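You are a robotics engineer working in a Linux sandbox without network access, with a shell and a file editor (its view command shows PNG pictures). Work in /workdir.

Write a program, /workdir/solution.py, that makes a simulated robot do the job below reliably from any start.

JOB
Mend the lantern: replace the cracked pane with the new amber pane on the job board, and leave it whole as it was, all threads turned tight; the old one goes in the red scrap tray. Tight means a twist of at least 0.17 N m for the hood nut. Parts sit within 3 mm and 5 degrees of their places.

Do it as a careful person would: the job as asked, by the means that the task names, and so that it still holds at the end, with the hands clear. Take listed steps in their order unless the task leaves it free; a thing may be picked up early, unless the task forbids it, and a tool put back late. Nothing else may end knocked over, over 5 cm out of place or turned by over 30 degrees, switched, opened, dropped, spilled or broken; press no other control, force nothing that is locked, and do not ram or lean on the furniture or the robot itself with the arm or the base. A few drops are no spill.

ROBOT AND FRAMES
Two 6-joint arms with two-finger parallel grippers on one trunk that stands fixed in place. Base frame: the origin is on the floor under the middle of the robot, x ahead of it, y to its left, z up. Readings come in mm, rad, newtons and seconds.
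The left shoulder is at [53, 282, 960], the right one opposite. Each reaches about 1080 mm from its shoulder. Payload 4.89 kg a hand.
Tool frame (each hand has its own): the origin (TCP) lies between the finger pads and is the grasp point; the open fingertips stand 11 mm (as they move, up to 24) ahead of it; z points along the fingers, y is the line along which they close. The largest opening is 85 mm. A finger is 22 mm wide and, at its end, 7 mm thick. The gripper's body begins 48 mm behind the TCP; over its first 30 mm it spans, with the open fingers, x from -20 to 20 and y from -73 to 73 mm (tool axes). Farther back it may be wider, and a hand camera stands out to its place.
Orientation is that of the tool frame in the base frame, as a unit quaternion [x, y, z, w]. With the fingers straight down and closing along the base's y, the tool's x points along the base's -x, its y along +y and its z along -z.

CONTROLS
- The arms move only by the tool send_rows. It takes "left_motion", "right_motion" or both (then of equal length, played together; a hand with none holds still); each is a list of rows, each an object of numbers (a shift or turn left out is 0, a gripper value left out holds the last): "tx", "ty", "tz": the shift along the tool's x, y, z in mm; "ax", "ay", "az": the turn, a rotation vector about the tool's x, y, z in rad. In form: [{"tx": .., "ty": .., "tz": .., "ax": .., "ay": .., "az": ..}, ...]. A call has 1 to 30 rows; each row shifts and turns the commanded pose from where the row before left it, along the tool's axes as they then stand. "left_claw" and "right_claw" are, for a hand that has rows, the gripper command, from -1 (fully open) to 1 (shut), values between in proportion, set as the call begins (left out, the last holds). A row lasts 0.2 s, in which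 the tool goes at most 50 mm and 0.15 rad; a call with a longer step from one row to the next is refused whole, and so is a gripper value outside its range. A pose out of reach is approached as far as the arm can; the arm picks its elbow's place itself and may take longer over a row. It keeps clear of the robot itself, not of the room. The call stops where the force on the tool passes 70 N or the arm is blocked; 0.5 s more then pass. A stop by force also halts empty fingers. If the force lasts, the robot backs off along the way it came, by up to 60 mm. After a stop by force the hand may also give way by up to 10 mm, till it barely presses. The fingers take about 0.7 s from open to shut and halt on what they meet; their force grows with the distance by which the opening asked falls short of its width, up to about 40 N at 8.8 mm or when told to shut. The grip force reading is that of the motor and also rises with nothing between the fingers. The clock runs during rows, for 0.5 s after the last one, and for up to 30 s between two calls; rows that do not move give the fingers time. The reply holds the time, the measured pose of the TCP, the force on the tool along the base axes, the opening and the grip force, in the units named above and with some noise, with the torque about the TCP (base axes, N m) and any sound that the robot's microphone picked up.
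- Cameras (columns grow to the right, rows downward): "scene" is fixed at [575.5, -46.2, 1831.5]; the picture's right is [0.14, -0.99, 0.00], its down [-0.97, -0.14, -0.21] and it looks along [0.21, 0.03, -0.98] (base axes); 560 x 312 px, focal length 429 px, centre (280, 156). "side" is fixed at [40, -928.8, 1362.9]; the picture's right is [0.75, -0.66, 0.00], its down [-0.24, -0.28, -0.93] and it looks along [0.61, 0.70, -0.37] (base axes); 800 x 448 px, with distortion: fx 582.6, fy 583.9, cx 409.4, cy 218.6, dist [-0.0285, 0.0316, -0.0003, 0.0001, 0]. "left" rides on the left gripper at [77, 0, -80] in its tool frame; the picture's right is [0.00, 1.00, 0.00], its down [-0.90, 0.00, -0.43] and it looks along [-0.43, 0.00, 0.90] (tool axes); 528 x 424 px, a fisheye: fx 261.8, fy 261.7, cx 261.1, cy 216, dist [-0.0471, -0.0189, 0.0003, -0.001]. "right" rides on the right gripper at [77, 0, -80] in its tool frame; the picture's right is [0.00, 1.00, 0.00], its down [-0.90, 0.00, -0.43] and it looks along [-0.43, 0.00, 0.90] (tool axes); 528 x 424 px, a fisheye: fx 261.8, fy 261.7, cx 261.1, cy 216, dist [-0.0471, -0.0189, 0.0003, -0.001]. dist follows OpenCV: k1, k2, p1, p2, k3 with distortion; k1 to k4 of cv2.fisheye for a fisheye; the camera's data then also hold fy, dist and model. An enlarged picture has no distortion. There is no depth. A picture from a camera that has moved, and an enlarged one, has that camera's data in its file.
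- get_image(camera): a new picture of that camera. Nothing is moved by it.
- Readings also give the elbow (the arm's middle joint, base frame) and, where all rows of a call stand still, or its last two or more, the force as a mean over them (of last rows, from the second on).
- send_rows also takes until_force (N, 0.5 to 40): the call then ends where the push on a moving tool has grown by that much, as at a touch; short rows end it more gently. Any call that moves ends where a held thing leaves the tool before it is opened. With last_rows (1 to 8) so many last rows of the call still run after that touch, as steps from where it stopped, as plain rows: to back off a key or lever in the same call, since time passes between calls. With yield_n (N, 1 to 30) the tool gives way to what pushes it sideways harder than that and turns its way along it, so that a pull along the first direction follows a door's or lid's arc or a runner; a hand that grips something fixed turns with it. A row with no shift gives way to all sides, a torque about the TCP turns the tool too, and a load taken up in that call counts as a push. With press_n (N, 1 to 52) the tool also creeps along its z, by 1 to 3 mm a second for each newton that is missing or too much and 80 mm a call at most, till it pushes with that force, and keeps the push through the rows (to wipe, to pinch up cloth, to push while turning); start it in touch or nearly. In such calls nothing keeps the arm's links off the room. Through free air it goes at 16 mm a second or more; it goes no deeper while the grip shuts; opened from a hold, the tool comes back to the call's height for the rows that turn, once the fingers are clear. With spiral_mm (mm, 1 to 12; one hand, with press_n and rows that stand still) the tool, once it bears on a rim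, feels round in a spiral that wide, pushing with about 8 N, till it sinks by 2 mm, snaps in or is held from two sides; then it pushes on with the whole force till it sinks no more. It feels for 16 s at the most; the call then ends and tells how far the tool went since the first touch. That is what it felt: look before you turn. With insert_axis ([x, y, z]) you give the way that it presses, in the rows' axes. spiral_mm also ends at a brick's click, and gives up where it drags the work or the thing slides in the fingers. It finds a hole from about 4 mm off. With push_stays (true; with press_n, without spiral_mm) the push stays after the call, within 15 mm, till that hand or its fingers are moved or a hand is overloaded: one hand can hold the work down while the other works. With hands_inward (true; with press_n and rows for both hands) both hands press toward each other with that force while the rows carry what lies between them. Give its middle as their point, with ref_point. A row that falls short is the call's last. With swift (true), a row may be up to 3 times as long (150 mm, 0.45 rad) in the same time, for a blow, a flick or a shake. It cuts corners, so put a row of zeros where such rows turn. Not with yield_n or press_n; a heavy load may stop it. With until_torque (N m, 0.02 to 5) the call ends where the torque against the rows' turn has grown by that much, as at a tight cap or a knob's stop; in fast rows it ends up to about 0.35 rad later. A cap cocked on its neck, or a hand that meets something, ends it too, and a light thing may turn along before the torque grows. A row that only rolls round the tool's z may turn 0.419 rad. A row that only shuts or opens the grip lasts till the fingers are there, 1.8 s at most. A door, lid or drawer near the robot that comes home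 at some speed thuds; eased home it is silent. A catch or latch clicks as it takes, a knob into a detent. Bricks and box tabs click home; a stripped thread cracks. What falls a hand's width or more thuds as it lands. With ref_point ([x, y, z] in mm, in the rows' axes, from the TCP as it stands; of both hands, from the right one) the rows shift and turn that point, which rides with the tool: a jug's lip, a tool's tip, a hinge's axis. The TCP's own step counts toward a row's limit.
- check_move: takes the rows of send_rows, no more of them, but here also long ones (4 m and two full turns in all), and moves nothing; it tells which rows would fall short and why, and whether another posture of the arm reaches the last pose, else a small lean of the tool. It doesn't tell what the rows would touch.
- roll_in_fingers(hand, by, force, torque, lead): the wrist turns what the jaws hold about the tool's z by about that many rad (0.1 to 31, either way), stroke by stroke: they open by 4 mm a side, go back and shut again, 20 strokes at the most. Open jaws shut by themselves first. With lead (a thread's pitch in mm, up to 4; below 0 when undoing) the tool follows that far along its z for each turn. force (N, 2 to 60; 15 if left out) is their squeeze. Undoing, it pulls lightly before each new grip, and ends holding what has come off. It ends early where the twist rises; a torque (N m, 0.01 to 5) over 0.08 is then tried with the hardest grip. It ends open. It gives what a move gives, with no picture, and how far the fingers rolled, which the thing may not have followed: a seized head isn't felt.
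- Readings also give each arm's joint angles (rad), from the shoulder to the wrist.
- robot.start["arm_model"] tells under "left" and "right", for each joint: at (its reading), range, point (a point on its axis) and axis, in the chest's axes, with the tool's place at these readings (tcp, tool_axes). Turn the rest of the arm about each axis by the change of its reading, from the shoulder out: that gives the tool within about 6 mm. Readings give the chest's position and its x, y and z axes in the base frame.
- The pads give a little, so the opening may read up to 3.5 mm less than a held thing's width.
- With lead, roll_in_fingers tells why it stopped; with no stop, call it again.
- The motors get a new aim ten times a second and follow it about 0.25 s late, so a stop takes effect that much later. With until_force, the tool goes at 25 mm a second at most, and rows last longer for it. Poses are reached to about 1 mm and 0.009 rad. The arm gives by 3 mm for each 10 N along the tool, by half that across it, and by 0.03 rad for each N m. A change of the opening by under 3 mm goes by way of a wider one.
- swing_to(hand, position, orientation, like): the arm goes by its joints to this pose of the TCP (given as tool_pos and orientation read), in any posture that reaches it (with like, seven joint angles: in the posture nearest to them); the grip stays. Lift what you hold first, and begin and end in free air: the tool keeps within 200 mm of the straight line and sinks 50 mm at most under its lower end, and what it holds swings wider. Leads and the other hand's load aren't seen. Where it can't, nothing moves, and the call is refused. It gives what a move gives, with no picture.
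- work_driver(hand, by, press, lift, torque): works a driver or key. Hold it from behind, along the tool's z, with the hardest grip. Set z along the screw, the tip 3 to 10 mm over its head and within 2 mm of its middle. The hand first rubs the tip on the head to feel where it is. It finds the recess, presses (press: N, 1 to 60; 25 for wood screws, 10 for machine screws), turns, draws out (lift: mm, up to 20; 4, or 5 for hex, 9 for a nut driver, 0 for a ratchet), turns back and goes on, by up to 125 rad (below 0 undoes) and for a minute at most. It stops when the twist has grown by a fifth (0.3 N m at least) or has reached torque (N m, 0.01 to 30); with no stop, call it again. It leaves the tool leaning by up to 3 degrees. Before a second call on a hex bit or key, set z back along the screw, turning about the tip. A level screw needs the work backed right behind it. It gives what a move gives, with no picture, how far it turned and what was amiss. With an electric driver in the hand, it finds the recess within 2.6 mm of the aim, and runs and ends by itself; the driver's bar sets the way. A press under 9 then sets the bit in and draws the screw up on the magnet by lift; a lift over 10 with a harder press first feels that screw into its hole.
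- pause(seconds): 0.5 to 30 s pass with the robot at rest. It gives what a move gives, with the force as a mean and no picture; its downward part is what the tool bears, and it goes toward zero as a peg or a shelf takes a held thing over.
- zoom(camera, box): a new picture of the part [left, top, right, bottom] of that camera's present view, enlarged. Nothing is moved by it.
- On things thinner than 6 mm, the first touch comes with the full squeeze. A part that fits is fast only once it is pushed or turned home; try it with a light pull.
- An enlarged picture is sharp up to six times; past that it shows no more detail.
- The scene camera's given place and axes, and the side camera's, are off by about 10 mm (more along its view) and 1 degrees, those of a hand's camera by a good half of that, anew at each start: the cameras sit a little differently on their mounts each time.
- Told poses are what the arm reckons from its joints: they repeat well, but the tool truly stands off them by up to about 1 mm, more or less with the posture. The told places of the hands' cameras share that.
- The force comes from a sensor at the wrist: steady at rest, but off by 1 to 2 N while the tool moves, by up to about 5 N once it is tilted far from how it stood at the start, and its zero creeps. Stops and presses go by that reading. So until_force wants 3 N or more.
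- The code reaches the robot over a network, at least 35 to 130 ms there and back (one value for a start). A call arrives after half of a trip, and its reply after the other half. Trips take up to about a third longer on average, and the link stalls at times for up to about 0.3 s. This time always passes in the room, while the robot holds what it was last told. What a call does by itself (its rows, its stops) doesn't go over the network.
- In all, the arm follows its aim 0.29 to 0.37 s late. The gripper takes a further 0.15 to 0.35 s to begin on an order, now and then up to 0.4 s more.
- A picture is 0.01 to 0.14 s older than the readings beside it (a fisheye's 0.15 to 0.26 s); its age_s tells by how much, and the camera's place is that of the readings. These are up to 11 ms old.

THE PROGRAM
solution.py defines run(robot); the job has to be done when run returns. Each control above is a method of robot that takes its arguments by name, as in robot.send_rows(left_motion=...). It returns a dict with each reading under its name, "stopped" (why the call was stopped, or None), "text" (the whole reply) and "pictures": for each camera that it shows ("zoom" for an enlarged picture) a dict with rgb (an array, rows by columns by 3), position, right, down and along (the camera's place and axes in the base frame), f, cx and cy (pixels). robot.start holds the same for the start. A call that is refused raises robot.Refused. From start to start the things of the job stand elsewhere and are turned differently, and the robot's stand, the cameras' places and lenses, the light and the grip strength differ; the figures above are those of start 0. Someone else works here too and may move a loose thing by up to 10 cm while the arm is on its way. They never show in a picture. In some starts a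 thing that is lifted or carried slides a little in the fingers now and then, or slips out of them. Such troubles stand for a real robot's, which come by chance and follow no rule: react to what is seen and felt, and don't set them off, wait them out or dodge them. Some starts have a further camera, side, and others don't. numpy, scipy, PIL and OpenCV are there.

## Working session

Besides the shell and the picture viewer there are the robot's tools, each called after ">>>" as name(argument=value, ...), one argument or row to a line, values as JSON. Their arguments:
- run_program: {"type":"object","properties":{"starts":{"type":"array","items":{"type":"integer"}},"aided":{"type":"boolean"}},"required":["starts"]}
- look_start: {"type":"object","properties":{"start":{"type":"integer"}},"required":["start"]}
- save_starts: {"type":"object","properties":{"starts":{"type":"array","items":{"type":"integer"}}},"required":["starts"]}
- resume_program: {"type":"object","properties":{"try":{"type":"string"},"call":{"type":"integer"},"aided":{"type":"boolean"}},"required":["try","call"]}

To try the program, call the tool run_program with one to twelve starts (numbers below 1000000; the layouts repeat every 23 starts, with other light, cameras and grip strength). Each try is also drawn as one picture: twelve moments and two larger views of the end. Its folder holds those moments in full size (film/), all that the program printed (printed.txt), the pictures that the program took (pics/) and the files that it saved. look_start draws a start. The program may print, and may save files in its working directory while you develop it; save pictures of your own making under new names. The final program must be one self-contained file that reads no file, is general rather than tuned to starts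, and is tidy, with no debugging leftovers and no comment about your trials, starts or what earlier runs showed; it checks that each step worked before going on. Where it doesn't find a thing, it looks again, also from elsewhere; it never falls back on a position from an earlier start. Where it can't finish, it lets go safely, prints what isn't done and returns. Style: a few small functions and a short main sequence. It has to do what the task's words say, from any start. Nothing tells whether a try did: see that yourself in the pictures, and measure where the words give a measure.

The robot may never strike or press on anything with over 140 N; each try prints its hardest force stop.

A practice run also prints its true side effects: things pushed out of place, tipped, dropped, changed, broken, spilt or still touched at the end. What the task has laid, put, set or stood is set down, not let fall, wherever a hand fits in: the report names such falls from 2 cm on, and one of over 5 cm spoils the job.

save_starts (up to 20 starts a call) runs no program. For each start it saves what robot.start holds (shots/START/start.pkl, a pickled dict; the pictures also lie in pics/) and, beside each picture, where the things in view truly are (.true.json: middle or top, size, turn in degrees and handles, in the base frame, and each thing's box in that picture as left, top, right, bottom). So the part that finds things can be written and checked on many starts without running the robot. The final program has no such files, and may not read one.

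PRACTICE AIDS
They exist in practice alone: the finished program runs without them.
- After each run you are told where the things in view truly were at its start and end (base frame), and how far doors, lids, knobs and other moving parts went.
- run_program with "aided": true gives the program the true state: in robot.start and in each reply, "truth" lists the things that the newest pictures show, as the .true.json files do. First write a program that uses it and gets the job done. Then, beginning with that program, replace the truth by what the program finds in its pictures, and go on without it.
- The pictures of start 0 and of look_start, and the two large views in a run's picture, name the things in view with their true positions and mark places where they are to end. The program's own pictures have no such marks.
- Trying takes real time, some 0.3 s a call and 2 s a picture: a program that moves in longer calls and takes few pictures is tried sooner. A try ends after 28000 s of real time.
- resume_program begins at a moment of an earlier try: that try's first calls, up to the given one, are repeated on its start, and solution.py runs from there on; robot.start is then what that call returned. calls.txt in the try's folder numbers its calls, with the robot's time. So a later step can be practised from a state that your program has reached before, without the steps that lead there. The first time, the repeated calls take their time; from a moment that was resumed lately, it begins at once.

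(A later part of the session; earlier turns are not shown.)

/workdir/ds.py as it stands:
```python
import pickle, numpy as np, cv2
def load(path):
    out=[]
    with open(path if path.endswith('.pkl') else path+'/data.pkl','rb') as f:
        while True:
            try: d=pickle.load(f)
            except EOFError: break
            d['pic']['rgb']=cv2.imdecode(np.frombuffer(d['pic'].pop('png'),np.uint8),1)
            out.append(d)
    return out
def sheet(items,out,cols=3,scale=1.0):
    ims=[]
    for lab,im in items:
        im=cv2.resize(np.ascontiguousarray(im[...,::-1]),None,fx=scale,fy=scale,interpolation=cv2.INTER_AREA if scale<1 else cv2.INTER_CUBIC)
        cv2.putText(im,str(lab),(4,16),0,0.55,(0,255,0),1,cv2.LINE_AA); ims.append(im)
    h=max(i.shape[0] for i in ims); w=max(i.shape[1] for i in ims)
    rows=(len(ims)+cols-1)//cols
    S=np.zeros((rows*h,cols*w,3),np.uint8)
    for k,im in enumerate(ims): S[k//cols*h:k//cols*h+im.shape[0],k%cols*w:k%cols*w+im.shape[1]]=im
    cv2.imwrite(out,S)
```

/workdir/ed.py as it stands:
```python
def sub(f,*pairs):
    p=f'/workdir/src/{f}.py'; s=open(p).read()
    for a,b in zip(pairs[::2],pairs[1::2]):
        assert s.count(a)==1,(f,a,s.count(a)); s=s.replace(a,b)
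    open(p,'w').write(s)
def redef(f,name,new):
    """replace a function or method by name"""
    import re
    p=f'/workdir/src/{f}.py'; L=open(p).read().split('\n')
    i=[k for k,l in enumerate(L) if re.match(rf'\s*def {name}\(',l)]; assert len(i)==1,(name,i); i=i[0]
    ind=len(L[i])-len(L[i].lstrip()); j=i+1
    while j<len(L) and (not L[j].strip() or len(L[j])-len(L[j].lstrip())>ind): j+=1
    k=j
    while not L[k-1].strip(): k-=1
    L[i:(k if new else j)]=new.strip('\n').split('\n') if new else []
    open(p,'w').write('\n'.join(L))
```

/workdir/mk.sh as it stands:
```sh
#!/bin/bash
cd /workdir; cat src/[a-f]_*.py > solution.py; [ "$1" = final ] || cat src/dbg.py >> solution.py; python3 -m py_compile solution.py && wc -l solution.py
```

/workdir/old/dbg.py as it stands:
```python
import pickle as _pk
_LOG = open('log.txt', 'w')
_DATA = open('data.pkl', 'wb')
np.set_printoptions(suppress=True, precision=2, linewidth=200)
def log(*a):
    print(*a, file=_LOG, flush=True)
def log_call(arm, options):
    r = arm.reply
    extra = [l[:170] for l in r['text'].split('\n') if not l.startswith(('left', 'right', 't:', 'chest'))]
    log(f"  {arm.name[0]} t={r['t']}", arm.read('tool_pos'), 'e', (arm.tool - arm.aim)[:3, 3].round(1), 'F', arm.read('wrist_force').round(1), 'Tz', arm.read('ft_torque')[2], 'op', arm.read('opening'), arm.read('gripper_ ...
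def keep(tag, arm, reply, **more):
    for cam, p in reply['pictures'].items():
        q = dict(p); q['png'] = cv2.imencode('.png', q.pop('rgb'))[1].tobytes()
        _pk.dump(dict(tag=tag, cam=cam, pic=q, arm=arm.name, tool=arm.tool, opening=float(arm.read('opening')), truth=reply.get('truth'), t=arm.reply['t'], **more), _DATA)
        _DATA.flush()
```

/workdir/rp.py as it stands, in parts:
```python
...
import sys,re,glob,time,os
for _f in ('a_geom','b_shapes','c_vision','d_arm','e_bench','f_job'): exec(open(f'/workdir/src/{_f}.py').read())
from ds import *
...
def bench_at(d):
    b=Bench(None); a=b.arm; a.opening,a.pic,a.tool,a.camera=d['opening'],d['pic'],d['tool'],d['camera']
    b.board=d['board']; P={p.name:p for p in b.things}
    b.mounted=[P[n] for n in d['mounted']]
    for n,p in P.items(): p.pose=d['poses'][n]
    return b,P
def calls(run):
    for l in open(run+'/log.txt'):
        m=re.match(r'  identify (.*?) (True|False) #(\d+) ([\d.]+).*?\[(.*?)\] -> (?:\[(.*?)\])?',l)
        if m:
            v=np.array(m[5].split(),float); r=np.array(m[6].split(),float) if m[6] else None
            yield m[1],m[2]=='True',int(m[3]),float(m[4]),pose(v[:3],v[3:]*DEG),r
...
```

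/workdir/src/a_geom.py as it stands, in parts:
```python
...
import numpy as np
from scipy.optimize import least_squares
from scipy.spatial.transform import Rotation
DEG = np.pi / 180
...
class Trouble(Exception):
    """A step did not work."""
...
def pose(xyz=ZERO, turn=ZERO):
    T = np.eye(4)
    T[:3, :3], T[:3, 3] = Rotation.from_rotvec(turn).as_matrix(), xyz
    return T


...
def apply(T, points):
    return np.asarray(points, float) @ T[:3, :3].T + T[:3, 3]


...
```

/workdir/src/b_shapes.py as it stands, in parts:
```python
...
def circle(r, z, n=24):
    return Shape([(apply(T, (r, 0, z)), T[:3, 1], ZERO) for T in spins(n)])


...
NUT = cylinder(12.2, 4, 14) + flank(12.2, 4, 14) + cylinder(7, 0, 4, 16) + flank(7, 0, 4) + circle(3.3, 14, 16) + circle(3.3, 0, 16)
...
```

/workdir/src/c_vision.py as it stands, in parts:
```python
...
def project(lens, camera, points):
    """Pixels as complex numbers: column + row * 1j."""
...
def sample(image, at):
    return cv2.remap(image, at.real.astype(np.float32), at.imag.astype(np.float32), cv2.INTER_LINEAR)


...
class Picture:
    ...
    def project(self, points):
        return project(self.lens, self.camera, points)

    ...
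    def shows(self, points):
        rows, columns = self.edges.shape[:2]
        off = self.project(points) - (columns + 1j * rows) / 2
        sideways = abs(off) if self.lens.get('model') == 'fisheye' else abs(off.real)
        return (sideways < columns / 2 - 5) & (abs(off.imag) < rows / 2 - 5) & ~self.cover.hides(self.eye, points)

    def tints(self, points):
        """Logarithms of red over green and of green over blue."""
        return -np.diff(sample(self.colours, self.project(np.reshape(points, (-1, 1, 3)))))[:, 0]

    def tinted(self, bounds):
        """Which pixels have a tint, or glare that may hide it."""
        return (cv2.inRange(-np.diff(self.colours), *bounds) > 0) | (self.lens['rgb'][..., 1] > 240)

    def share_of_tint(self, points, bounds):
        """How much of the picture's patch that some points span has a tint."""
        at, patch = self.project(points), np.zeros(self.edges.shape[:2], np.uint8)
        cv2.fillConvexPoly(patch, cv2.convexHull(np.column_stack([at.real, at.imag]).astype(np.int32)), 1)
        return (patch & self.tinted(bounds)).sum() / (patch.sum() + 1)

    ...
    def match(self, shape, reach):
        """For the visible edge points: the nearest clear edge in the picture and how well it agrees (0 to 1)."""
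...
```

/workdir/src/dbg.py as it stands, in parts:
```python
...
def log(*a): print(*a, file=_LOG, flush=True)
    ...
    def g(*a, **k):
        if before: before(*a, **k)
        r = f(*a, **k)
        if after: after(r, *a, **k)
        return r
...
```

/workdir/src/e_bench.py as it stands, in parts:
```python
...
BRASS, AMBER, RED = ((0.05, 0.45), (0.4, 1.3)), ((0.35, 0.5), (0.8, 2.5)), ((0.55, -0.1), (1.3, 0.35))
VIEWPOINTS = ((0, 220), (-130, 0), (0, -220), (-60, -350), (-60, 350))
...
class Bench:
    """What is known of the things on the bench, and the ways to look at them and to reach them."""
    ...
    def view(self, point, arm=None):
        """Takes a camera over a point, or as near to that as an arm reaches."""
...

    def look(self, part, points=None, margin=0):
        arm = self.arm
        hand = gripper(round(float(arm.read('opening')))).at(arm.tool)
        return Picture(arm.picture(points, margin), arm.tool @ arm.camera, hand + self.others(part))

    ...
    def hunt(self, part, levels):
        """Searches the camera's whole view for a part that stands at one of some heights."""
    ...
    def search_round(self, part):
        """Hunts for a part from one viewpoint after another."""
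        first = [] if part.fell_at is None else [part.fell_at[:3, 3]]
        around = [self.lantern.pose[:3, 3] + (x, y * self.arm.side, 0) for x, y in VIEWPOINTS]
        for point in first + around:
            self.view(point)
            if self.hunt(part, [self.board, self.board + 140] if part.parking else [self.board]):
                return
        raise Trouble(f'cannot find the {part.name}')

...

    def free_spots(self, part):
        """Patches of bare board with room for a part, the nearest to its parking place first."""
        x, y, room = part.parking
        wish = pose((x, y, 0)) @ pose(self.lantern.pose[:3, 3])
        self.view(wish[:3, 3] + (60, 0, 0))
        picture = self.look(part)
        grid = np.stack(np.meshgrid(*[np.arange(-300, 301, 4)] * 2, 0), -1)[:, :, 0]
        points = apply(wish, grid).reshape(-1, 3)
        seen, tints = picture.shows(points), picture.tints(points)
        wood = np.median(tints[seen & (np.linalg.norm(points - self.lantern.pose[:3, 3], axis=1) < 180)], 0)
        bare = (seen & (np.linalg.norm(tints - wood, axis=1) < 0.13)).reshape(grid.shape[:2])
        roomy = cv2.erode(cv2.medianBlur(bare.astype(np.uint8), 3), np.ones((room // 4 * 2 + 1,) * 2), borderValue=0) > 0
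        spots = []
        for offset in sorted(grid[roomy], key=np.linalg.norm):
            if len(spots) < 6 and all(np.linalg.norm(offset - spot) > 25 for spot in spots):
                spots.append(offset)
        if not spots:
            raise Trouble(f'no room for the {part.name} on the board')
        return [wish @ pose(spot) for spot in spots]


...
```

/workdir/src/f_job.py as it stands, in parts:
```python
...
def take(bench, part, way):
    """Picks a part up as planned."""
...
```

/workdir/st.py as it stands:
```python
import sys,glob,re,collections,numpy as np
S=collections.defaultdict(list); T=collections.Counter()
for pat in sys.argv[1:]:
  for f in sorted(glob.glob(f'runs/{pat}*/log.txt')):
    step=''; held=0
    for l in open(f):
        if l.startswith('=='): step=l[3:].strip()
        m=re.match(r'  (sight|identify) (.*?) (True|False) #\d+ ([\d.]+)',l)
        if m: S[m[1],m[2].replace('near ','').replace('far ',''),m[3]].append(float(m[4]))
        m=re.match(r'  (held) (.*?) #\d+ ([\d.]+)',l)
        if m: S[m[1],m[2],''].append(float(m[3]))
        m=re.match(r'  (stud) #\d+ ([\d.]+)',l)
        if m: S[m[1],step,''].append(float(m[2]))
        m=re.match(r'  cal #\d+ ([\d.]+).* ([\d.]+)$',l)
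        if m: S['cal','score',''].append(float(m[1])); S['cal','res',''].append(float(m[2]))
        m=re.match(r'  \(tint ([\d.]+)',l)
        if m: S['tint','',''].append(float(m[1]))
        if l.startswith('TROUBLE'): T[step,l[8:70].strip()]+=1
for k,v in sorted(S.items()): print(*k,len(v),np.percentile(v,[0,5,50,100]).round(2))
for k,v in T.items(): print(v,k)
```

View /workdir/v/a.png

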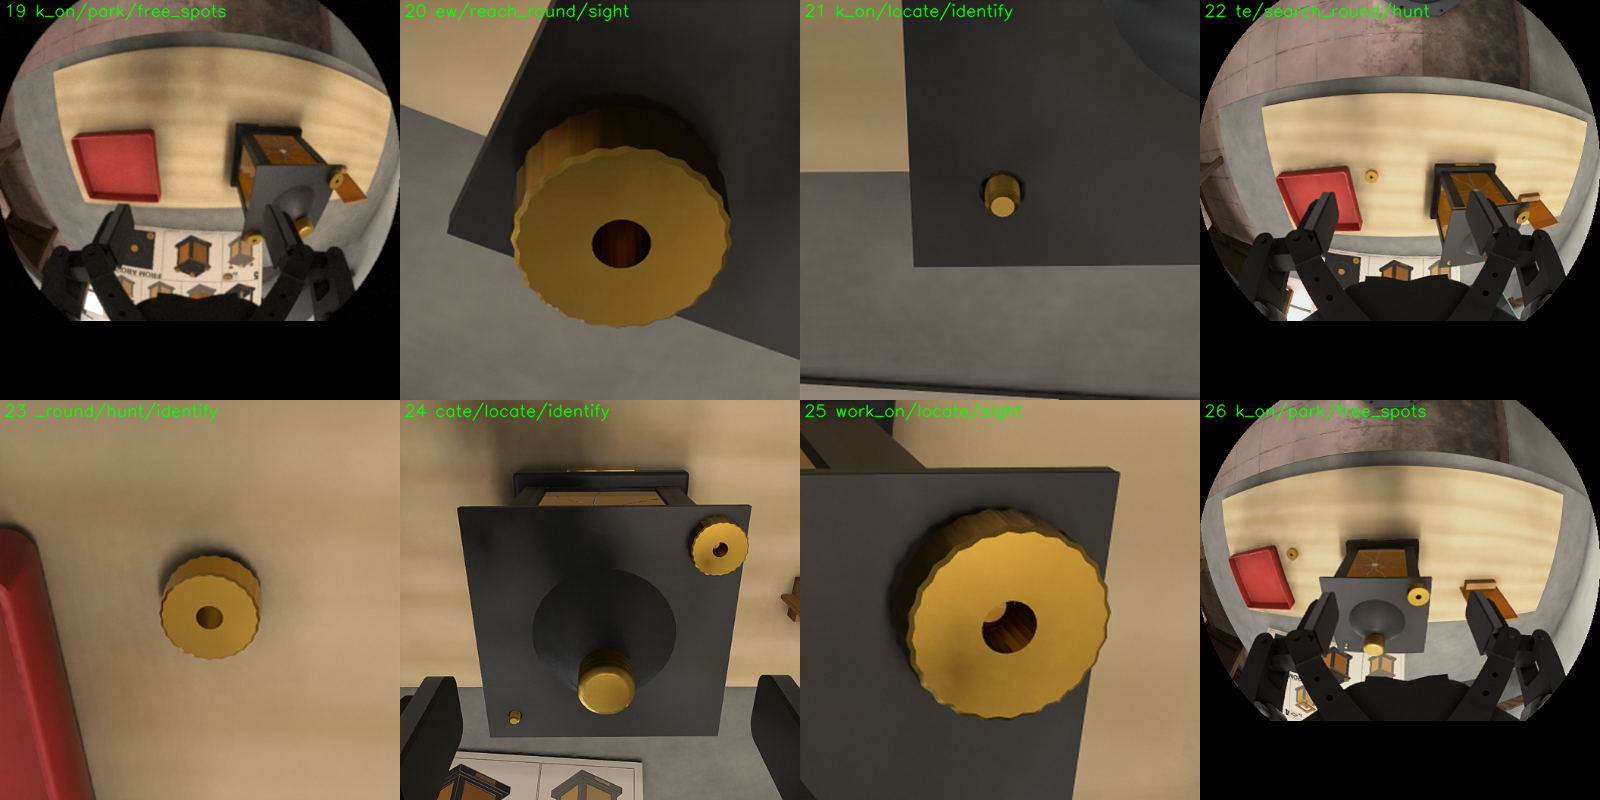

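```bash
cd /workdir; cat > t20.py <<'E'
from rp import *
C=[]
for run in sorted(glob.glob('runs/02[1-4]_*')):
    S=[d for d in load(run) if d['tag'].endswith('free_spots')][:4]
    for k,d in enumerate(S): d['truth']=None; C.append((run[5:],k,d))
pickle.dump(C,open('v/spots.pkl','wb')); print(len(C))
E
python3 t20.py; cat > t21.py <<'E'
from rp import *
np.set_printoptions(precision=3)
C=pickle.load(open('v/spots.pkl','rb')); R=[]
for run,k,d in C:
    if k!=2: continue
    b,P=bench_at(d); p=b.look(b.hood); y0=round(b.lantern.pose[1,3]/50)*50
    def reg(x0,x1,a,c): g=np.stack(np.meshgrid(np.arange(x0,x1,2.),np.arange(a,c,2.)+y0,755),-1).reshape(-1,3); return g[p.shows(g)]
    mag=np.sqrt(np.linalg.norm(p.edges,axis=2))
    def e(g): return sample(mag,p.project(g[:,None]))[:,0]
    B=reg(642,800,100,408); Tb=reg(660,900,450,560); 
    edge=np.min([e(reg(x,x+1,405,435)).max() for x in range(640,800,4)]+[e(reg(615,645,y,y+1)).max() for y in range(100,410,4)])
    tb,tt=p.tints(B).sum(1),p.tints(Tb).sum(1)
    R.append((*np.percentile(tb,[0.5,50,99.5]),*np.percentile(tt,[50,99]),np.percentile(e(B),99.9),edge))
R=np.array(R); print('board lo/med/hi, table med/hi, board edge strength, weakest border'); print(np.percentile(R,[0,10,50,90,100],axis=0)); print('lo/med',np.percentile(R[:,0]/R[:,1],[0,10,50]),'table/med',np.percentile(R[:,3]/R[:,1],[50,90,100]), 'border/board',np.percentile(R[:,6]/R[:,5],[0,10,50]))
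E
python3 t21.py
```

```text
192
board lo/med/hi, table med/hi, board edge strength, weakest border
[[0.231 0.304 0.364 0.006 0.017 0.03  0.178]
 [0.303 0.349 0.404 0.045 0.057 0.031 0.211]
 [0.369 0.41  0.466 0.107 0.117 0.034 0.242]
 [0.438 0.474 0.53  0.174 0.186 0.04  0.268]
 [0.472 0.509 0.564 0.202 0.217 0.044 0.298]]
lo/med [0.658 0.876 0.909] table/med [0.264 0.368 0.435] border/board [5.517 6.094 6.967]
```

```bash
cd /workdir; cat > e22.py <<'E'
from ed import *
redef('c_vision','tints','''
    def patches(self, points):
        """Numbers the smooth patches of the picture; gives the one that each point shows in, or 0."""
        _, labels = cv2.connectedComponents((np.linalg.norm(self.edges, axis=2) < 0.1 ** 2).astype(np.uint8), connectivity=4)
        at = self.project(points)
        return self.shows(points) * labels.take(np.rint(at.imag).astype(int) * labels.shape[1] + np.rint(at.real).astype(int), mode='clip')
''')
redef('e_bench','free_spots','''
    def free_spots(self, part):
        """Places on the bare board with room for a part, the nearest to its parking place first."""
        x, y, room = part.parking
        wish = self.lantern.pose[:3, 3] + (x, y, 0)
        grid = wish + np.stack(np.meshgrid(*[np.arange(-600, 601, 4)] * 2, 0), -1)[:, :, 0]
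        by_lantern = np.linalg.norm(grid - self.lantern.pose[:3, 3], axis=2) < 180
        for point in wish + (60, 0, 0), *self.viewpoints():
            self.view(point)
            patches = self.look(part).patches(grid.reshape(-1, 3)).reshape(by_lantern.shape)
            bare = patches == 1 + np.bincount(patches[by_lantern], minlength=2)[1:].argmax()
            spots = []
            for spot in sorted(grid[binary_erosion(bare, np.ones((3, 3)), room // 4)], key=lambda p: np.linalg.norm(p - wish)):
                if len(spots) < 6 and all(np.linalg.norm(spot - other) > 25 for other in spots):
                    spots.append(spot)
            if spots:
                return [pose(spot) for spot in spots]
        raise Trouble(f'no room for the {part.name} on the board')
''')
sub('e_bench','''        around = [self.lantern.pose[:3, 3] + (x, y * self.arm.side, 0) for x, y in VIEWPOINTS]
        for point in first + around:
''','''        for point in first + self.viewpoints():
''','''    def look(self, part''','''    def viewpoints(self):
        return [self.lantern.pose[:3, 3] + (x, y * self.arm.side, 0) for x, y in VIEWPOINTS]

    def look(self, part''')
sub('a_geom','from scipy.optimize','from scipy.ndimage import binary_erosion\nfrom scipy.optimize')
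E
python3 e22.py; cat > t22.py <<'E'
from rp import *
import collections
C=pickle.load(open('v/spots.pkl','rb')); R=collections.Counter(); t=time.time()
Bench.view=lambda *a:None; Bench.viewpoints=lambda s:[]
for run,k,d in C:
    b,P=bench_at(d); part=[p for p in (b.nuts[1],b.nuts[0],b.hood,b.keeper) if p in b.mounted][:1]
    if not part: continue
    part=part[0]
    try: s=b.free_spots(part); o=tuple((s[0][:2,3]-b.lantern.pose[:2,3]-part.parking[:2]).round().astype(int).tolist())
    except Trouble: o=None; print(run,k)
    R[part.name,o]+=1
for k,v in sorted(R.items(),key=str): print(k,v)
print((time.time()-t)/len(C))
E
python3 t22.py
```

```text
024_start69 3
('far nut', (0, 0)) 48
('hood', (0, 0)) 48
('keeper', (0, 0)) 47
('keeper', None) 1
('near nut', (0, 0)) 48
0.40522437666853267
```

```bash
cd /workdir; ./mk.sh; python3 - <<'E'
import re,glob,collections,numpy as np
S=collections.defaultdict(list)
for f in sorted(glob.glob('runs/02[1-4]*/log.txt')):
    t=None
    for l in open(f):
        m=re.match(r'  \(tint ([\d.]+)',l)
        if m: t=float(m[1]); continue
        m=re.match(r'  identify (.*?) (True|False) #(\d+)',l)
        if m and t is not None and m[2]=='True': S[m[1]].append((t,f[5:-8],m[3]))
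        t=None
for k,v in S.items(): print(k,len(v),sorted(v)[:4],np.median([x[0] for x in v]))
E
python3 st.py 024 | grep -v '^stud'
```

```text
1186 solution.py
new pane 94 [(0.76, '022_start48', '44'), (0.78, '021_start6', '42'), (0.79, '022_start47', '41'), (0.8, '021_start5', '41')] 0.89
scrap tray 105 [(0.63, '022_start46', '42'), (0.79, '023_start63', '16'), (0.83, '021_start6', '16'), (0.83, '022_start48', '16')] 0.97
far nut 95 [(0.22, '021_start4', '75'), (0.23, '021_start20', '76'), (0.24, '021_start1', '21'), (0.26, '022_start47', '72')] 0.93
near nut 104 [(0.19, '021_start4', '26'), (0.19, '021_start4', '68'), (0.19, '021_start9', '25'), (0.19, '021_start9', '66')] 0.86
keeper 95 [(0.36, '021_start9', '49'), (0.37, '021_start5', '35'), (0.37, '021_start5', '49'), (0.37, '021_start6', '36')] 0.56
cracked pane 56 [(0.19, '023_start62', '111'), (0.19, '023_start62', '113'), (0.19, '023_start62', '115'), (0.19, '023_start62', '117')] 0.87
cal res  96 [0.02 0.08 0.32 0.89]
cal score  96 [0.68 0.74 0.8  0.86]
held far nut  11 [0.76 0.76 0.82 0.88]
held hood  16 [0.61 0.66 0.71 0.79]
held keeper  11 [0.67 0.67 0.72 0.78]
held near nut  11 [0.78 0.78 0.81 0.88]
held new pane  12 [0.81 0.82 0.88 0.92]
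identify cracked pane True 11 [0.64 0.78 0.93 0.96]
identify hood True 23 [0.83 0.83 0.86 0.89]
identify keeper False 1 [0.17 0.17 0.17 0.17]
identify keeper True 22 [0.66 0.67 0.73 0.8 ]
identify lantern True 195 [0.61 0.65 0.74 0.8 ]
identify new pane True 23 [0.5  0.51 0.74 0.78]
identify nut False 2 [0.02 0.04 0.19 0.36]
identify nut True 47 [0.92 0.92 0.94 0.96]
identify scrap tray True 23 [0.64 0.66 0.74 0.79]
sight cracked pane True 22 [0.33 0.4  0.58 0.74]
sight hood True 46 [0.64 0.69 0.76 0.87]
sight keeper True 58 [0.57 0.65 0.8  0.86]
sight new pane True 22 [0.62 0.67 0.76 0.92]
sight nut True 93 [0.68 0.71 0.81 0.89]
tint   126 [0.2  0.37 0.89 0.98]
14 ('park keeper', 'no room for the keeper on the board')
1 ('park keeper', 'giving up')
1 ('park keeper', 'the keeper slipped out of the fingers')
1 ('screw_on far nut', 'the fingers missed the far nut')
1 ('park far nut', 'the far nut slipped out of the fingers')
```

```bash
cd /workdir; cat > t23.py <<'E'
from rp import *
R=[]
for run in sorted(glob.glob('runs/02[1-4]_*')):
    D=load(run)
    for nm,ok,n,sc,g,r in calls(run):
        if 'nut' in nm and ok:
            b,P=bench_at(D[n-1]); p=b.look(P[nm]); T=pose(r[:3],r[3:]*DEG); pts=apply(T,NUT.points)
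            R.append((p.share_of_tint(pts,BRASS),run[5:],n,p.lens['rgb'],np.median(-np.diff(sample(p.colours,p.project(apply(T,circle(8,14).points)[:,None]))[:,0]),0)))
R.sort(key=lambda r:r[0]); np.set_printoptions(precision=2)
for r in R[:6]: print(round(r[0],2),r[1],r[2],r[4])
sheet([(f'{r[1]} {r[2]}',cv2.resize(r[3],(260,260))) for r in R[:6]],'v/a.png',6)
E
python3 t23.py
```

```text
0.2 024_start71 66 [0.   0.18]
0.2 024_start71 26 [0.   0.18]
0.21 022_start42 26 [0.01 0.32]
0.22 024_start72 26 [-0.03  0.32]
0.22 022_start46 68 [0.   0.16]
0.23 021_start11 66 [0.03 0.33]
```

View /workdir/v/a.png

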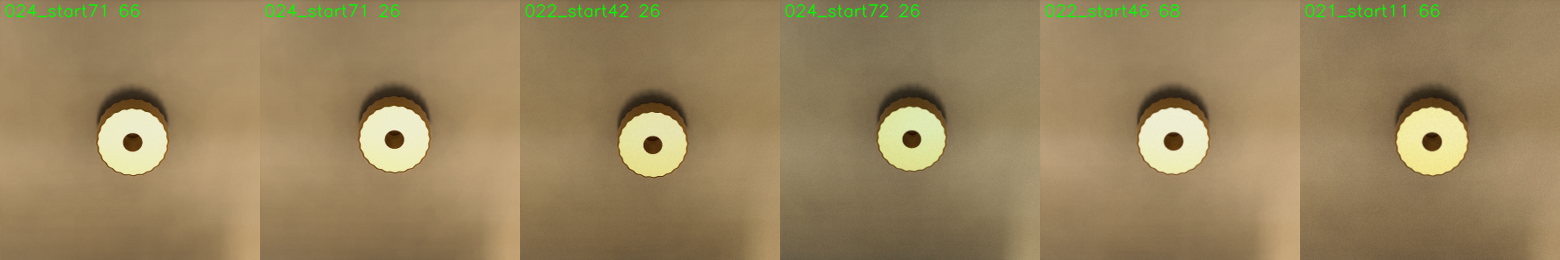

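```bash
cd /workdir; python3 - <<'E'
from ed import *
sub('c_vision','''        return (cv2.inRange(-np.diff(self.colours), *bounds) > 0) | (self.lens['rgb'][..., 1] > 240)
''','''        green = self.colours[..., 1]
        return (cv2.inRange(-np.diff(self.colours), *bounds) > 0) | (green > green.max() - 0.06)
''')
E
python3 t23.py; ./mk.sh
```

```text
0.73 024_start72 21 [0.  0.5]
0.77 023_start66 26 [0.02 0.43]
0.78 022_start48 100 [-0.02  0.42]
0.81 023_start67 20 [-0.03  0.35]
0.83 023_start61 20 [0.04 0.52]
0.84 022_start48 68 [-0.02  0.41]
1187 solution.py
```

```bash
cd /workdir; cat > t24.py <<'E'
from rp import *
import collections
R=collections.Counter()
for run in sorted(glob.glob('runs/'+sys.argv[1])):
    D=load(run); H=[d['n'] for d in D if d['tag'].endswith('hunt')]
    for nm,ok,n,sc,g,r in calls(run):
        if ok and D[n-1]['tag'].endswith('hunt/identify') and nm!='lantern' and not(nm=='cracked pane'):
            h=max(k for k in H if k<n); b,P=bench_at(D[h-1]); p=P[nm]; G=[]
            b.identify=lambda part,T: G.append(T)
            b.hunt(p,[b.board,b.board+140] if p.parking else [b.board])
            k=[i for i,T in enumerate(G) if np.linalg.norm(T[:2,3]-r[:2])<15]
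            R[nm,k[0] if k else None]+=1
            if not k: print(run,h,nm)
print(R)
E
python3 t24.py '02[12]_*' & python3 t24.py '02[34]_*'; wait
```

```text
Counter({('new pane', 0): 24, ('scrap tray', 0): 24, ('far nut', 0): 2, ('near nut', 0): 1, ('keeper', 0): 1})
Counter({('new pane', 0): 24, ('scrap tray', 0): 24, ('near nut', 0): 4})
```

>>> run_program(
  starts=[80,81,82,83,84,85,86,87,88,89,90,91],
)

```text
start 80: the program ran to its end; ended at 880 s after 402 calls; force stops 0; side effects: none; picture: runs/025_start80/film.png
truly, at the start (base frame, mm): amber pane middle [865.0, 200.0, 812.0], turned -90.0 degrees; amber pane middle [825.0, -50.0, 828.0], turned 0.0 degrees; amber pane middle [825.0, 50.0, 828.0], turned 0.0 degrees; brass keeper middle [825.0, 0.0, 892.0], turned -90.0 degrees; lantern hood middle [825.0, 0.0, 923.0], turned -90.0 degrees; hood nut middle [775.0, 50.0, 908.0], turned -90.0 degrees; hood nut middle [875.0, -50.0, 908.0], turned -90.0 degrees; cracked pane middle [775.0, 0.0, 828.0], turned -90.0 degrees; red scrap tray top [845.0, -290.0, 759.0], turned -90.0 degrees
truly, at the end (base frame, mm): amber pane middle [775.0, -1.0, 828.0], turned -90.0 degrees; amber pane middle [825.0, -52.0, 828.0], turned 0.0 degrees; amber pane middle [875.0, -2.0, 828.0], turned -90.0 degrees; amber pane middle [826.0, 49.0, 828.0], turned 0.0 degrees; brass keeper middle [826.0, -1.0, 892.0], turned -90.0 degrees; lantern hood middle [826.0, -2.0, 923.0], turned -90.0 degrees; hood nut middle [776.0, 49.0, 908.0], turned -63.0 degrees; hood nut middle [875.0, -52.0, 908.0], turned 1.0 degrees; cracked pane middle [848.0, -314.0, 761.0], turned -180.0 degrees; red scrap tray top [845.0, -290.0, 759.0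], turned -90.0 degrees; scrap tray middle [845.0, -290.0, 770.0], turned -90.0 degrees
the fingers missed the hood
twist 0.26
twist 0.25
The lantern is mended.
t 879.7 pics 85 cpu 70

start 81: the program ran to its end; ended at 864 s after 395 calls; force stops 0; side effects: none; picture: runs/025_start81/film.png
truly, at the start (base frame, mm): amber pane middle [865.0, 200.0, 812.0], turned -90.0 degrees; amber pane middle [825.0, -50.0, 828.0], turned 0.0 degrees; amber pane middle [825.0, 50.0, 828.0], turned 0.0 degrees; brass keeper middle [825.0, 0.0, 892.0], turned -90.0 degrees; lantern hood middle [825.0, 0.0, 923.0], turned -90.0 degrees; hood nut middle [775.0, 50.0, 908.0], turned -90.0 degrees; hood nut middle [875.0, -50.0, 908.0], turned -90.0 degrees; cracked pane middle [775.0, 0.0, 828.0], turned -90.0 degrees; red scrap tray top [845.0, -290.0, 759.0], turned -90.0 degrees
truly, at the end (base frame, mm): amber pane middle [776.0, 0.0, 828.0], turned -90.0 degrees; amber pane middle [826.0, -50.0, 828.0], turned 0.0 degrees; amber pane middle [876.0, 0.0, 828.0], turned -90.0 degrees; amber pane middle [826.0, 50.0, 828.0], turned 0.0 degrees; brass keeper middle [826.0, 0.0, 892.0], turned -90.0 degrees; lantern hood middle [827.0, 0.0, 923.0], turned -90.0 degrees; hood nut middle [776.0, 50.0, 908.0], turned -67.0 degrees; hood nut middle [876.0, -50.0, 908.0], turned 0.0 degrees; cracked pane middle [847.0, -314.0, 761.0], turned -180.0 degrees; red scrap tray top [845.0, -290.0, 759.0], turned -90.0 degrees; scrap tray middle [845.0, -290.0, 770.0], turned -90.0 degrees
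twist 0.26
twist 0.26
The lantern is mended.
t 864.0 pics 81 cpu 66

start 82: the program ran to its end; ended at 877 s after 409 calls; force stops 0; side effects: none; picture: runs/025_start82/film.png
truly, at the start (base frame, mm): amber pane middle [865.0, 200.0, 812.0], turned -90.0 degrees; amber pane middle [825.0, -50.0, 828.0], turned 0.0 degrees; amber pane middle [825.0, 50.0, 828.0], turned 0.0 degrees; brass keeper middle [825.0, 0.0, 892.0], turned -90.0 degrees; lantern hood middle [825.0, 0.0, 923.0], turned -90.0 degrees; hood nut middle [775.0, 50.0, 908.0], turned -90.0 degrees; hood nut middle [875.0, -50.0, 908.0], turned -90.0 degrees; cracked pane middle [775.0, 0.0, 828.0], turned -90.0 degrees; red scrap tray top [845.0, -290.0, 759.0], turned -90.0 degrees
truly, at the end (base frame, mm): amber pane middle [775.0, -1.0, 828.0], turned -90.0 degrees; amber pane middle [824.0, -51.0, 828.0], turned -1.0 degrees; amber pane middle [875.0, -1.0, 828.0], turned -90.0 degrees; amber pane middle [825.0, 49.0, 828.0], turned 0.0 degrees; brass keeper middle [825.0, 0.0, 892.0], turned -90.0 degrees; lantern hood middle [825.0, 0.0, 923.0], turned -91.0 degrees; hood nut middle [775.0, 50.0, 908.0], turned -65.0 degrees; hood nut middle [874.0, -51.0, 908.0], turned 0.0 degrees; cracked pane middle [845.0, -314.0, 761.0], turned 180.0 degrees; red scrap tray top [845.0, -290.0, 759.0], turned -90.0 degrees; scrap tray middle [845.0, -290.0, 770.0], turned -90.0 degrees
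the fingers bumped into something at the keeper
twist 0.26
twist 0.26
The lantern is mended.
t 876.8 pics 86 cpu 70

start 83: the program ran to its end; ended at 985 s after 433 calls; force stops 0; side effects: none; picture: runs/025_start83/film.png
truly, at the start (base frame, mm): amber pane middle [865.0, 200.0, 812.0], turned -90.0 degrees; amber pane middle [825.0, -50.0, 828.0], turned 0.0 degrees; amber pane middle [825.0, 50.0, 828.0], turned 0.0 degrees; brass keeper middle [825.0, 0.0, 892.0], turned -90.0 degrees; lantern hood middle [825.0, 0.0, 923.0], turned -90.0 degrees; hood nut middle [775.0, 50.0, 908.0], turned -90.0 degrees; hood nut middle [875.0, -50.0, 908.0], turned -90.0 degrees; cracked pane middle [775.0, 0.0, 828.0], turned -90.0 degrees; red scrap tray top [845.0, -290.0, 759.0], turned -90.0 degrees
truly, at the end (base frame, mm): amber pane middle [775.0, -2.0, 828.0], turned -90.0 degrees; amber pane middle [824.0, -52.0, 828.0], turned 0.0 degrees; brass keeper middle [824.0, -1.0, 892.0], turned -91.0 degrees; lantern hood middle [825.0, -2.0, 923.0], turned -90.0 degrees; hood nut middle [775.0, 49.0, 908.0], turned -126.0 degrees; hood nut middle [874.0, -52.0, 908.0], turned -169.0 degrees; cracked pane middle [846.0, -315.0, 761.0], turned 180.0 degrees; red scrap tray top [845.0, -291.0, 759.0], turned -90.0 degrees; scrap tray middle [845.0, -291.0, 770.0], turned -90.0 degrees
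the far nut slipped out of the fingers
twist 0.26
twist 0.25
The lantern is mended.
t 985.4 pics 90 cpu 113

start 84: the program ran to its end; ended at 839 s after 393 calls; force stops 0; side effects: none; picture: runs/025_start84/film.png
truly, at the start (base frame, mm): amber pane middle [865.0, 150.0, 812.0], turned -90.0 degrees; amber pane middle [825.0, -100.0, 828.0], turned 0.0 degrees; amber pane middle [825.0, 0.0, 828.0], turned 0.0 degrees; brass keeper middle [825.0, -50.0, 892.0], turned -90.0 degrees; lantern hood middle [825.0, -50.0, 923.0], turned -90.0 degrees; hood nut middle [775.0, 0.0, 908.0], turned -90.0 degrees; hood nut middle [875.0, -100.0, 908.0], turned -90.0 degrees; cracked pane middle [775.0, -50.0, 828.0], turned -90.0 degrees; red scrap tray top [845.0, -340.0, 759.0], turned -90.0 degrees; scrap tray middle [845.0, -340.0, 770.0], turned -90.0 degrees
truly, at the end (base frame, mm): amber pane middle [776.0, -51.0, 828.0], turned -90.0 degrees; amber pane middle [826.0, -100.0, 828.0], turned 0.0 degrees; amber pane middle [875.0, -50.0, 828.0], turned -90.0 degrees; amber pane middle [825.0, 0.0, 828.0], turned 0.0 degrees; brass keeper middle [825.0, -50.0, 892.0], turned -90.0 degrees; lantern hood middle [826.0, -51.0, 923.0], turned -90.0 degrees; hood nut middle [775.0, -1.0, 908.0], turned -60.0 degrees; hood nut middle [876.0, -100.0, 908.0], turned -2.0 degrees; cracked pane middle [848.0, -365.0, 761.0], turned -180.0 degrees; red scrap tray top [845.0, -340.0, 759.0], turned -90.0 degrees; scrap tray middle [845.0, -340.0, 770.0], turned -90.0 degrees
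twist 0.27
twist 0.27
The lantern is mended.
t 838.9 pics 79 cpu 61

start 85: the program ran to its end; ended at 822 s after 397 calls; force stops 0; side effects: none; picture: runs/025_start85/film.png
truly, at the start (base frame, mm): amber pane middle [865.0, 250.0, 812.0], turned -90.0 degrees; amber pane middle [825.0, 0.0, 828.0], turned 0.0 degrees; amber pane middle [825.0, 100.0, 828.0], turned 0.0 degrees; brass keeper middle [825.0, 50.0, 892.0], turned -90.0 degrees; lantern hood middle [825.0, 50.0, 923.0], turned -90.0 degrees; hood nut middle [775.0, 100.0, 908.0], turned -90.0 degrees; hood nut middle [875.0, 0.0, 908.0], turned -90.0 degrees; cracked pane middle [775.0, 50.0, 828.0], turned -90.0 degrees; red scrap tray top [845.0, -240.0, 759.0], turned -90.0 degrees
truly, at the end (base frame, mm): amber pane middle [774.0, 48.0, 828.0], turned -90.0 degrees; amber pane middle [825.0, -1.0, 828.0], turned 0.0 degrees; amber pane middle [874.0, 49.0, 828.0], turned -90.0 degrees; amber pane middle [824.0, 99.0, 828.0], turned 0.0 degrees; brass keeper middle [824.0, 48.0, 892.0], turned -90.0 degrees; lantern hood middle [825.0, 48.0, 923.0], turned -90.0 degrees; hood nut middle [775.0, 99.0, 908.0], turned -65.0 degrees; hood nut middle [874.0, -1.0, 908.0], turned -117.0 degrees; cracked pane middle [846.0, -265.0, 761.0], turned 180.0 degrees; red scrap tray top [845.0, -241.0, 759.0], turned -90.0 degrees; scrap tray middle [845.0, -241.0, 770.0], turned -90.0 degrees
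twist 0.27
twist 0.26
The lantern is mended.
t 821.8 pics 79 cpu 63

start 86: the program ran to its end; ended at 804 s after 384 calls; force stops 0; side effects: none; picture: runs/025_start86/film.png
truly, at the start (base frame, mm): amber pane middle [865.0, 300.0, 812.0], turned -90.0 degrees; amber pane middle [825.0, 50.0, 828.0], turned 0.0 degrees; amber pane middle [825.0, 150.0, 828.0], turned 0.0 degrees; brass keeper middle [825.0, 100.0, 892.0], turned -90.0 degrees; lantern hood middle [825.0, 100.0, 923.0], turned -90.0 degrees; hood nut middle [775.0, 150.0, 908.0], turned -90.0 degrees; hood nut middle [875.0, 50.0, 908.0], turned -90.0 degrees; cracked pane middle [775.0, 100.0, 828.0], turned -90.0 degrees; red scrap tray top [845.0, -190.0, 759.0], turned -90.0 degrees
truly, at the end (base frame, mm): amber pane middle [774.0, 99.0, 828.0], turned -90.0 degrees; amber pane middle [824.0, 49.0, 828.0], turned 0.0 degrees; amber pane middle [874.0, 99.0, 828.0], turned -91.0 degrees; amber pane middle [825.0, 149.0, 828.0], turned 0.0 degrees; brass keeper middle [825.0, 99.0, 892.0], turned -91.0 degrees; lantern hood middle [824.0, 99.0, 923.0], turned -91.0 degrees; hood nut middle [775.0, 150.0, 908.0], turned -59.0 degrees; hood nut middle [874.0, 49.0, 908.0], turned 14.0 degrees; cracked pane middle [848.0, -166.0, 761.0], turned 180.0 degrees; red scrap tray top [845.0, -190.0, 759.0], turned -90.0 degrees
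twist 0.25
twist 0.27
The lantern is mended.
t 804.2 pics 79 cpu 62

start 87: the program ran to its end; ended at 878 s after 393 calls; force stops 0; side effects: none; picture: runs/025_start87/film.png
truly, at the start (base frame, mm): amber pane middle [865.0, 150.0, 812.0], turned -90.0 degrees; amber pane middle [825.0, -100.0, 828.0], turned 0.0 degrees; amber pane middle [825.0, 0.0, 828.0], turned 0.0 degrees; brass keeper middle [825.0, -50.0, 892.0], turned -90.0 degrees; lantern hood middle [825.0, -50.0, 923.0], turned -90.0 degrees; hood nut middle [775.0, 0.0, 908.0], turned -90.0 degrees; hood nut middle [875.0, -100.0, 908.0], turned -90.0 degrees; cracked pane middle [775.0, -50.0, 828.0], turned -90.0 degrees; red scrap tray top [845.0, -340.0, 759.0], turned -90.0 degrees
truly, at the end (base frame, mm): amber pane middle [776.0, -50.0, 828.0], turned -90.0 degrees; amber pane middle [825.0, -100.0, 828.0], turned 0.0 degrees; amber pane middle [875.0, -50.0, 828.0], turned -90.0 degrees; amber pane middle [826.0, 0.0, 828.0], turned 0.0 degrees; brass keeper middle [825.0, -49.0, 892.0], turned -90.0 degrees; lantern hood middle [826.0, -50.0, 923.0], turned -90.0 degrees; hood nut middle [776.0, 0.0, 908.0], turned -60.0 degrees; hood nut middle [875.0, -100.0, 908.0], turned -24.0 degrees; cracked pane middle [845.0, -364.0, 761.0], turned 180.0 degrees; red scrap tray top [845.0, -340.0, 759.0], turned -90.0 degrees; scrap tray middle [845.0, -340.0, 770.0], turned -90.0 degrees
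twist 0.26
twist 0.27
The lantern is mended.
t 878.3 pics 79 cpu 63

start 88: the program ran to its end; ended at 856 s after 406 calls; force stops 0; side effects: none; picture: runs/025_start88/film.png
truly, at the start (base frame, mm): amber pane middle [865.0, 200.0, 812.0], turned -90.0 degrees; amber pane middle [825.0, -50.0, 828.0], turned 0.0 degrees; amber pane middle [825.0, 50.0, 828.0], turned 0.0 degrees; brass keeper middle [825.0, 0.0, 892.0], turned -90.0 degrees; lantern hood middle [825.0, 0.0, 923.0], turned -90.0 degrees; hood nut middle [775.0, 50.0, 908.0], turned -90.0 degrees; hood nut middle [875.0, -50.0, 908.0], turned -90.0 degrees; cracked pane middle [775.0, 0.0, 828.0], turned -90.0 degrees; red scrap tray top [845.0, -290.0, 759.0], turned -90.0 degrees; scrap tray middle [845.0, -290.0, 770.0], turned -90.0 degrees
truly, at the end (base frame, mm): amber pane middle [775.0, -2.0, 828.0], turned -90.0 degrees; amber pane middle [825.0, -51.0, 828.0], turned 0.0 degrees; amber pane middle [875.0, -1.0, 828.0], turned -90.0 degrees; amber pane middle [825.0, 49.0, 828.0], turned 0.0 degrees; brass keeper middle [825.0, 0.0, 892.0], turned -90.0 degrees; lantern hood middle [826.0, -1.0, 923.0], turned -90.0 degrees; hood nut middle [775.0, 49.0, 908.0], turned -67.0 degrees; hood nut middle [875.0, -51.0, 908.0], turned 5.0 degrees; cracked pane middle [848.0, -314.0, 761.0], turned -180.0 degrees; red scrap tray top [845.0, -290.0, 759.0], turned -90.0 degrees; scrap tray middle [845.0, -290.0, 770.0], turned -90.0 degrees
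twist 0.27
twist 0.15
twist 0.27
The lantern is mended.
t 856.0 pics 78 cpu 63

start 89: the program ran to its end; ended at 858 s after 391 calls; force stops 0; side effects: none; picture: runs/025_start89/film.png
truly, at the start (base frame, mm): amber pane middle [865.0, 300.0, 812.0], turned -90.0 degrees; amber pane middle [825.0, 50.0, 828.0], turned 0.0 degrees; amber pane middle [825.0, 150.0, 828.0], turned 0.0 degrees; brass keeper middle [825.0, 100.0, 892.0], turned -90.0 degrees; lantern hood middle [825.0, 100.0, 923.0], turned -90.0 degrees; hood nut middle [775.0, 150.0, 908.0], turned -90.0 degrees; hood nut middle [875.0, 50.0, 908.0], turned -90.0 degrees; cracked pane middle [775.0, 100.0, 828.0], turned -90.0 degrees; red scrap tray top [845.0, -190.0, 759.0], turned -90.0 degrees; scrap tray middle [845.0, -190.0, 770.0], turned -90.0 degrees; lantern frame middle [824.0, 100.0, 830.0], turned -90.0 degrees
truly, at the end (base frame, mm): amber pane middle [775.0, 99.0, 828.0], turned -90.0 degrees; amber pane middle [825.0, 49.0, 828.0], turned 0.0 degrees; amber pane middle [875.0, 99.0, 828.0], turned -90.0 degrees; amber pane middle [825.0, 149.0, 828.0], turned 0.0 degrees; brass keeper middle [826.0, 99.0, 892.0], turned -90.0 degrees; lantern hood middle [826.0, 99.0, 923.0], turned -90.0 degrees; hood nut middle [775.0, 149.0, 908.0], turned -59.0 degrees; hood nut middle [875.0, 49.0, 908.0], turned 14.0 degrees; cracked pane middle [847.0, -166.0, 761.0], turned -180.0 degrees; red scrap tray top [845.0, -190.0, 759.0], turned -90.0 degrees
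twist 0.28
twist 0.26
The lantern is mended.
t 857.5 pics 79 cpu 65

start 90: the program ran to its end; ended at 865 s after 383 calls; force stops 0; side effects: none; picture: runs/025_start90/film.png
truly, at the start (base frame, mm): amber pane middle [865.0, 200.0, 812.0], turned -90.0 degrees; amber pane middle [825.0, -50.0, 828.0], turned 0.0 degrees; amber pane middle [825.0, 50.0, 828.0], turned 0.0 degrees; brass keeper middle [825.0, 0.0, 892.0], turned -90.0 degrees; lantern hood middle [825.0, 0.0, 923.0], turned -90.0 degrees; hood nut middle [775.0, 50.0, 908.0], turned -90.0 degrees; hood nut middle [875.0, -50.0, 908.0], turned -90.0 degrees; cracked pane middle [775.0, 0.0, 828.0], turned -90.0 degrees; red scrap tray top [845.0, -290.0, 759.0], turned -90.0 degrees
truly, at the end (base frame, mm): amber pane middle [776.0, -2.0, 828.0], turned -90.0 degrees; amber pane middle [825.0, -52.0, 828.0], turned 0.0 degrees; amber pane middle [876.0, -2.0, 828.0], turned -90.0 degrees; amber pane middle [826.0, 48.0, 828.0], turned 0.0 degrees; brass keeper middle [825.0, -1.0, 892.0], turned -91.0 degrees; lantern hood middle [826.0, -2.0, 923.0], turned -90.0 degrees; hood nut middle [776.0, 48.0, 908.0], turned -90.0 degrees; hood nut middle [875.0, -52.0, 908.0], turned -13.0 degrees; cracked pane middle [847.0, -315.0, 761.0], turned 180.0 degrees; red scrap tray top [845.0, -290.0, 759.0], turned -90.0 degrees; scrap tray middle [845.0, -290.0, 770.0], turned -90.0 degrees
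twist 0.26
twist 0.26
The lantern is mended.
t 865.3 pics 79 cpu 66

start 91: the program ran to its end; ended at 944 s after 458 calls; force stops 0; side effects: none; picture: runs/025_start91/film.png
truly, at the start (base frame, mm): amber pane middle [865.0, 200.0, 812.0], turned -90.0 degrees; amber pane middle [825.0, -50.0, 828.0], turned 0.0 degrees; amber pane middle [825.0, 50.0, 828.0], turned 0.0 degrees; brass keeper middle [825.0, 0.0, 892.0], turned -90.0 degrees; lantern hood middle [825.0, 0.0, 923.0], turned -90.0 degrees; hood nut middle [775.0, 50.0, 908.0], turned -90.0 degrees; hood nut middle [875.0, -50.0, 908.0], turned -90.0 degrees; cracked pane middle [775.0, 0.0, 828.0], turned -90.0 degrees; red scrap tray top [845.0, -290.0, 759.0], turned -90.0 degrees
truly, at the end (base frame, mm): amber pane middle [775.0, 0.0, 828.0], turned -90.0 degrees; amber pane middle [825.0, -51.0, 828.0], turned 0.0 degrees; amber pane middle [875.0, -1.0, 828.0], turned -90.0 degrees; brass keeper middle [825.0, -1.0, 892.0], turned -90.0 degrees; lantern hood middle [824.0, -1.0, 923.0], turned -90.0 degrees; hood nut middle [775.0, 49.0, 908.0], turned -66.0 degrees; hood nut middle [875.0, -51.0, 908.0], turned -11.0 degrees; cracked pane middle [848.0, -314.0, 761.0], turned 180.0 degrees; red scrap tray top [845.0, -290.0, 759.0], turned -90.0 degrees; scrap tray middle [845.0, -290.0, 770.0], turned -90.0 degrees
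the keeper slipped out of the fingers
twist 0.04
twist 0.28
twist 0.26
The lantern is mended.
t 943.8 pics 97 cpu 82
```

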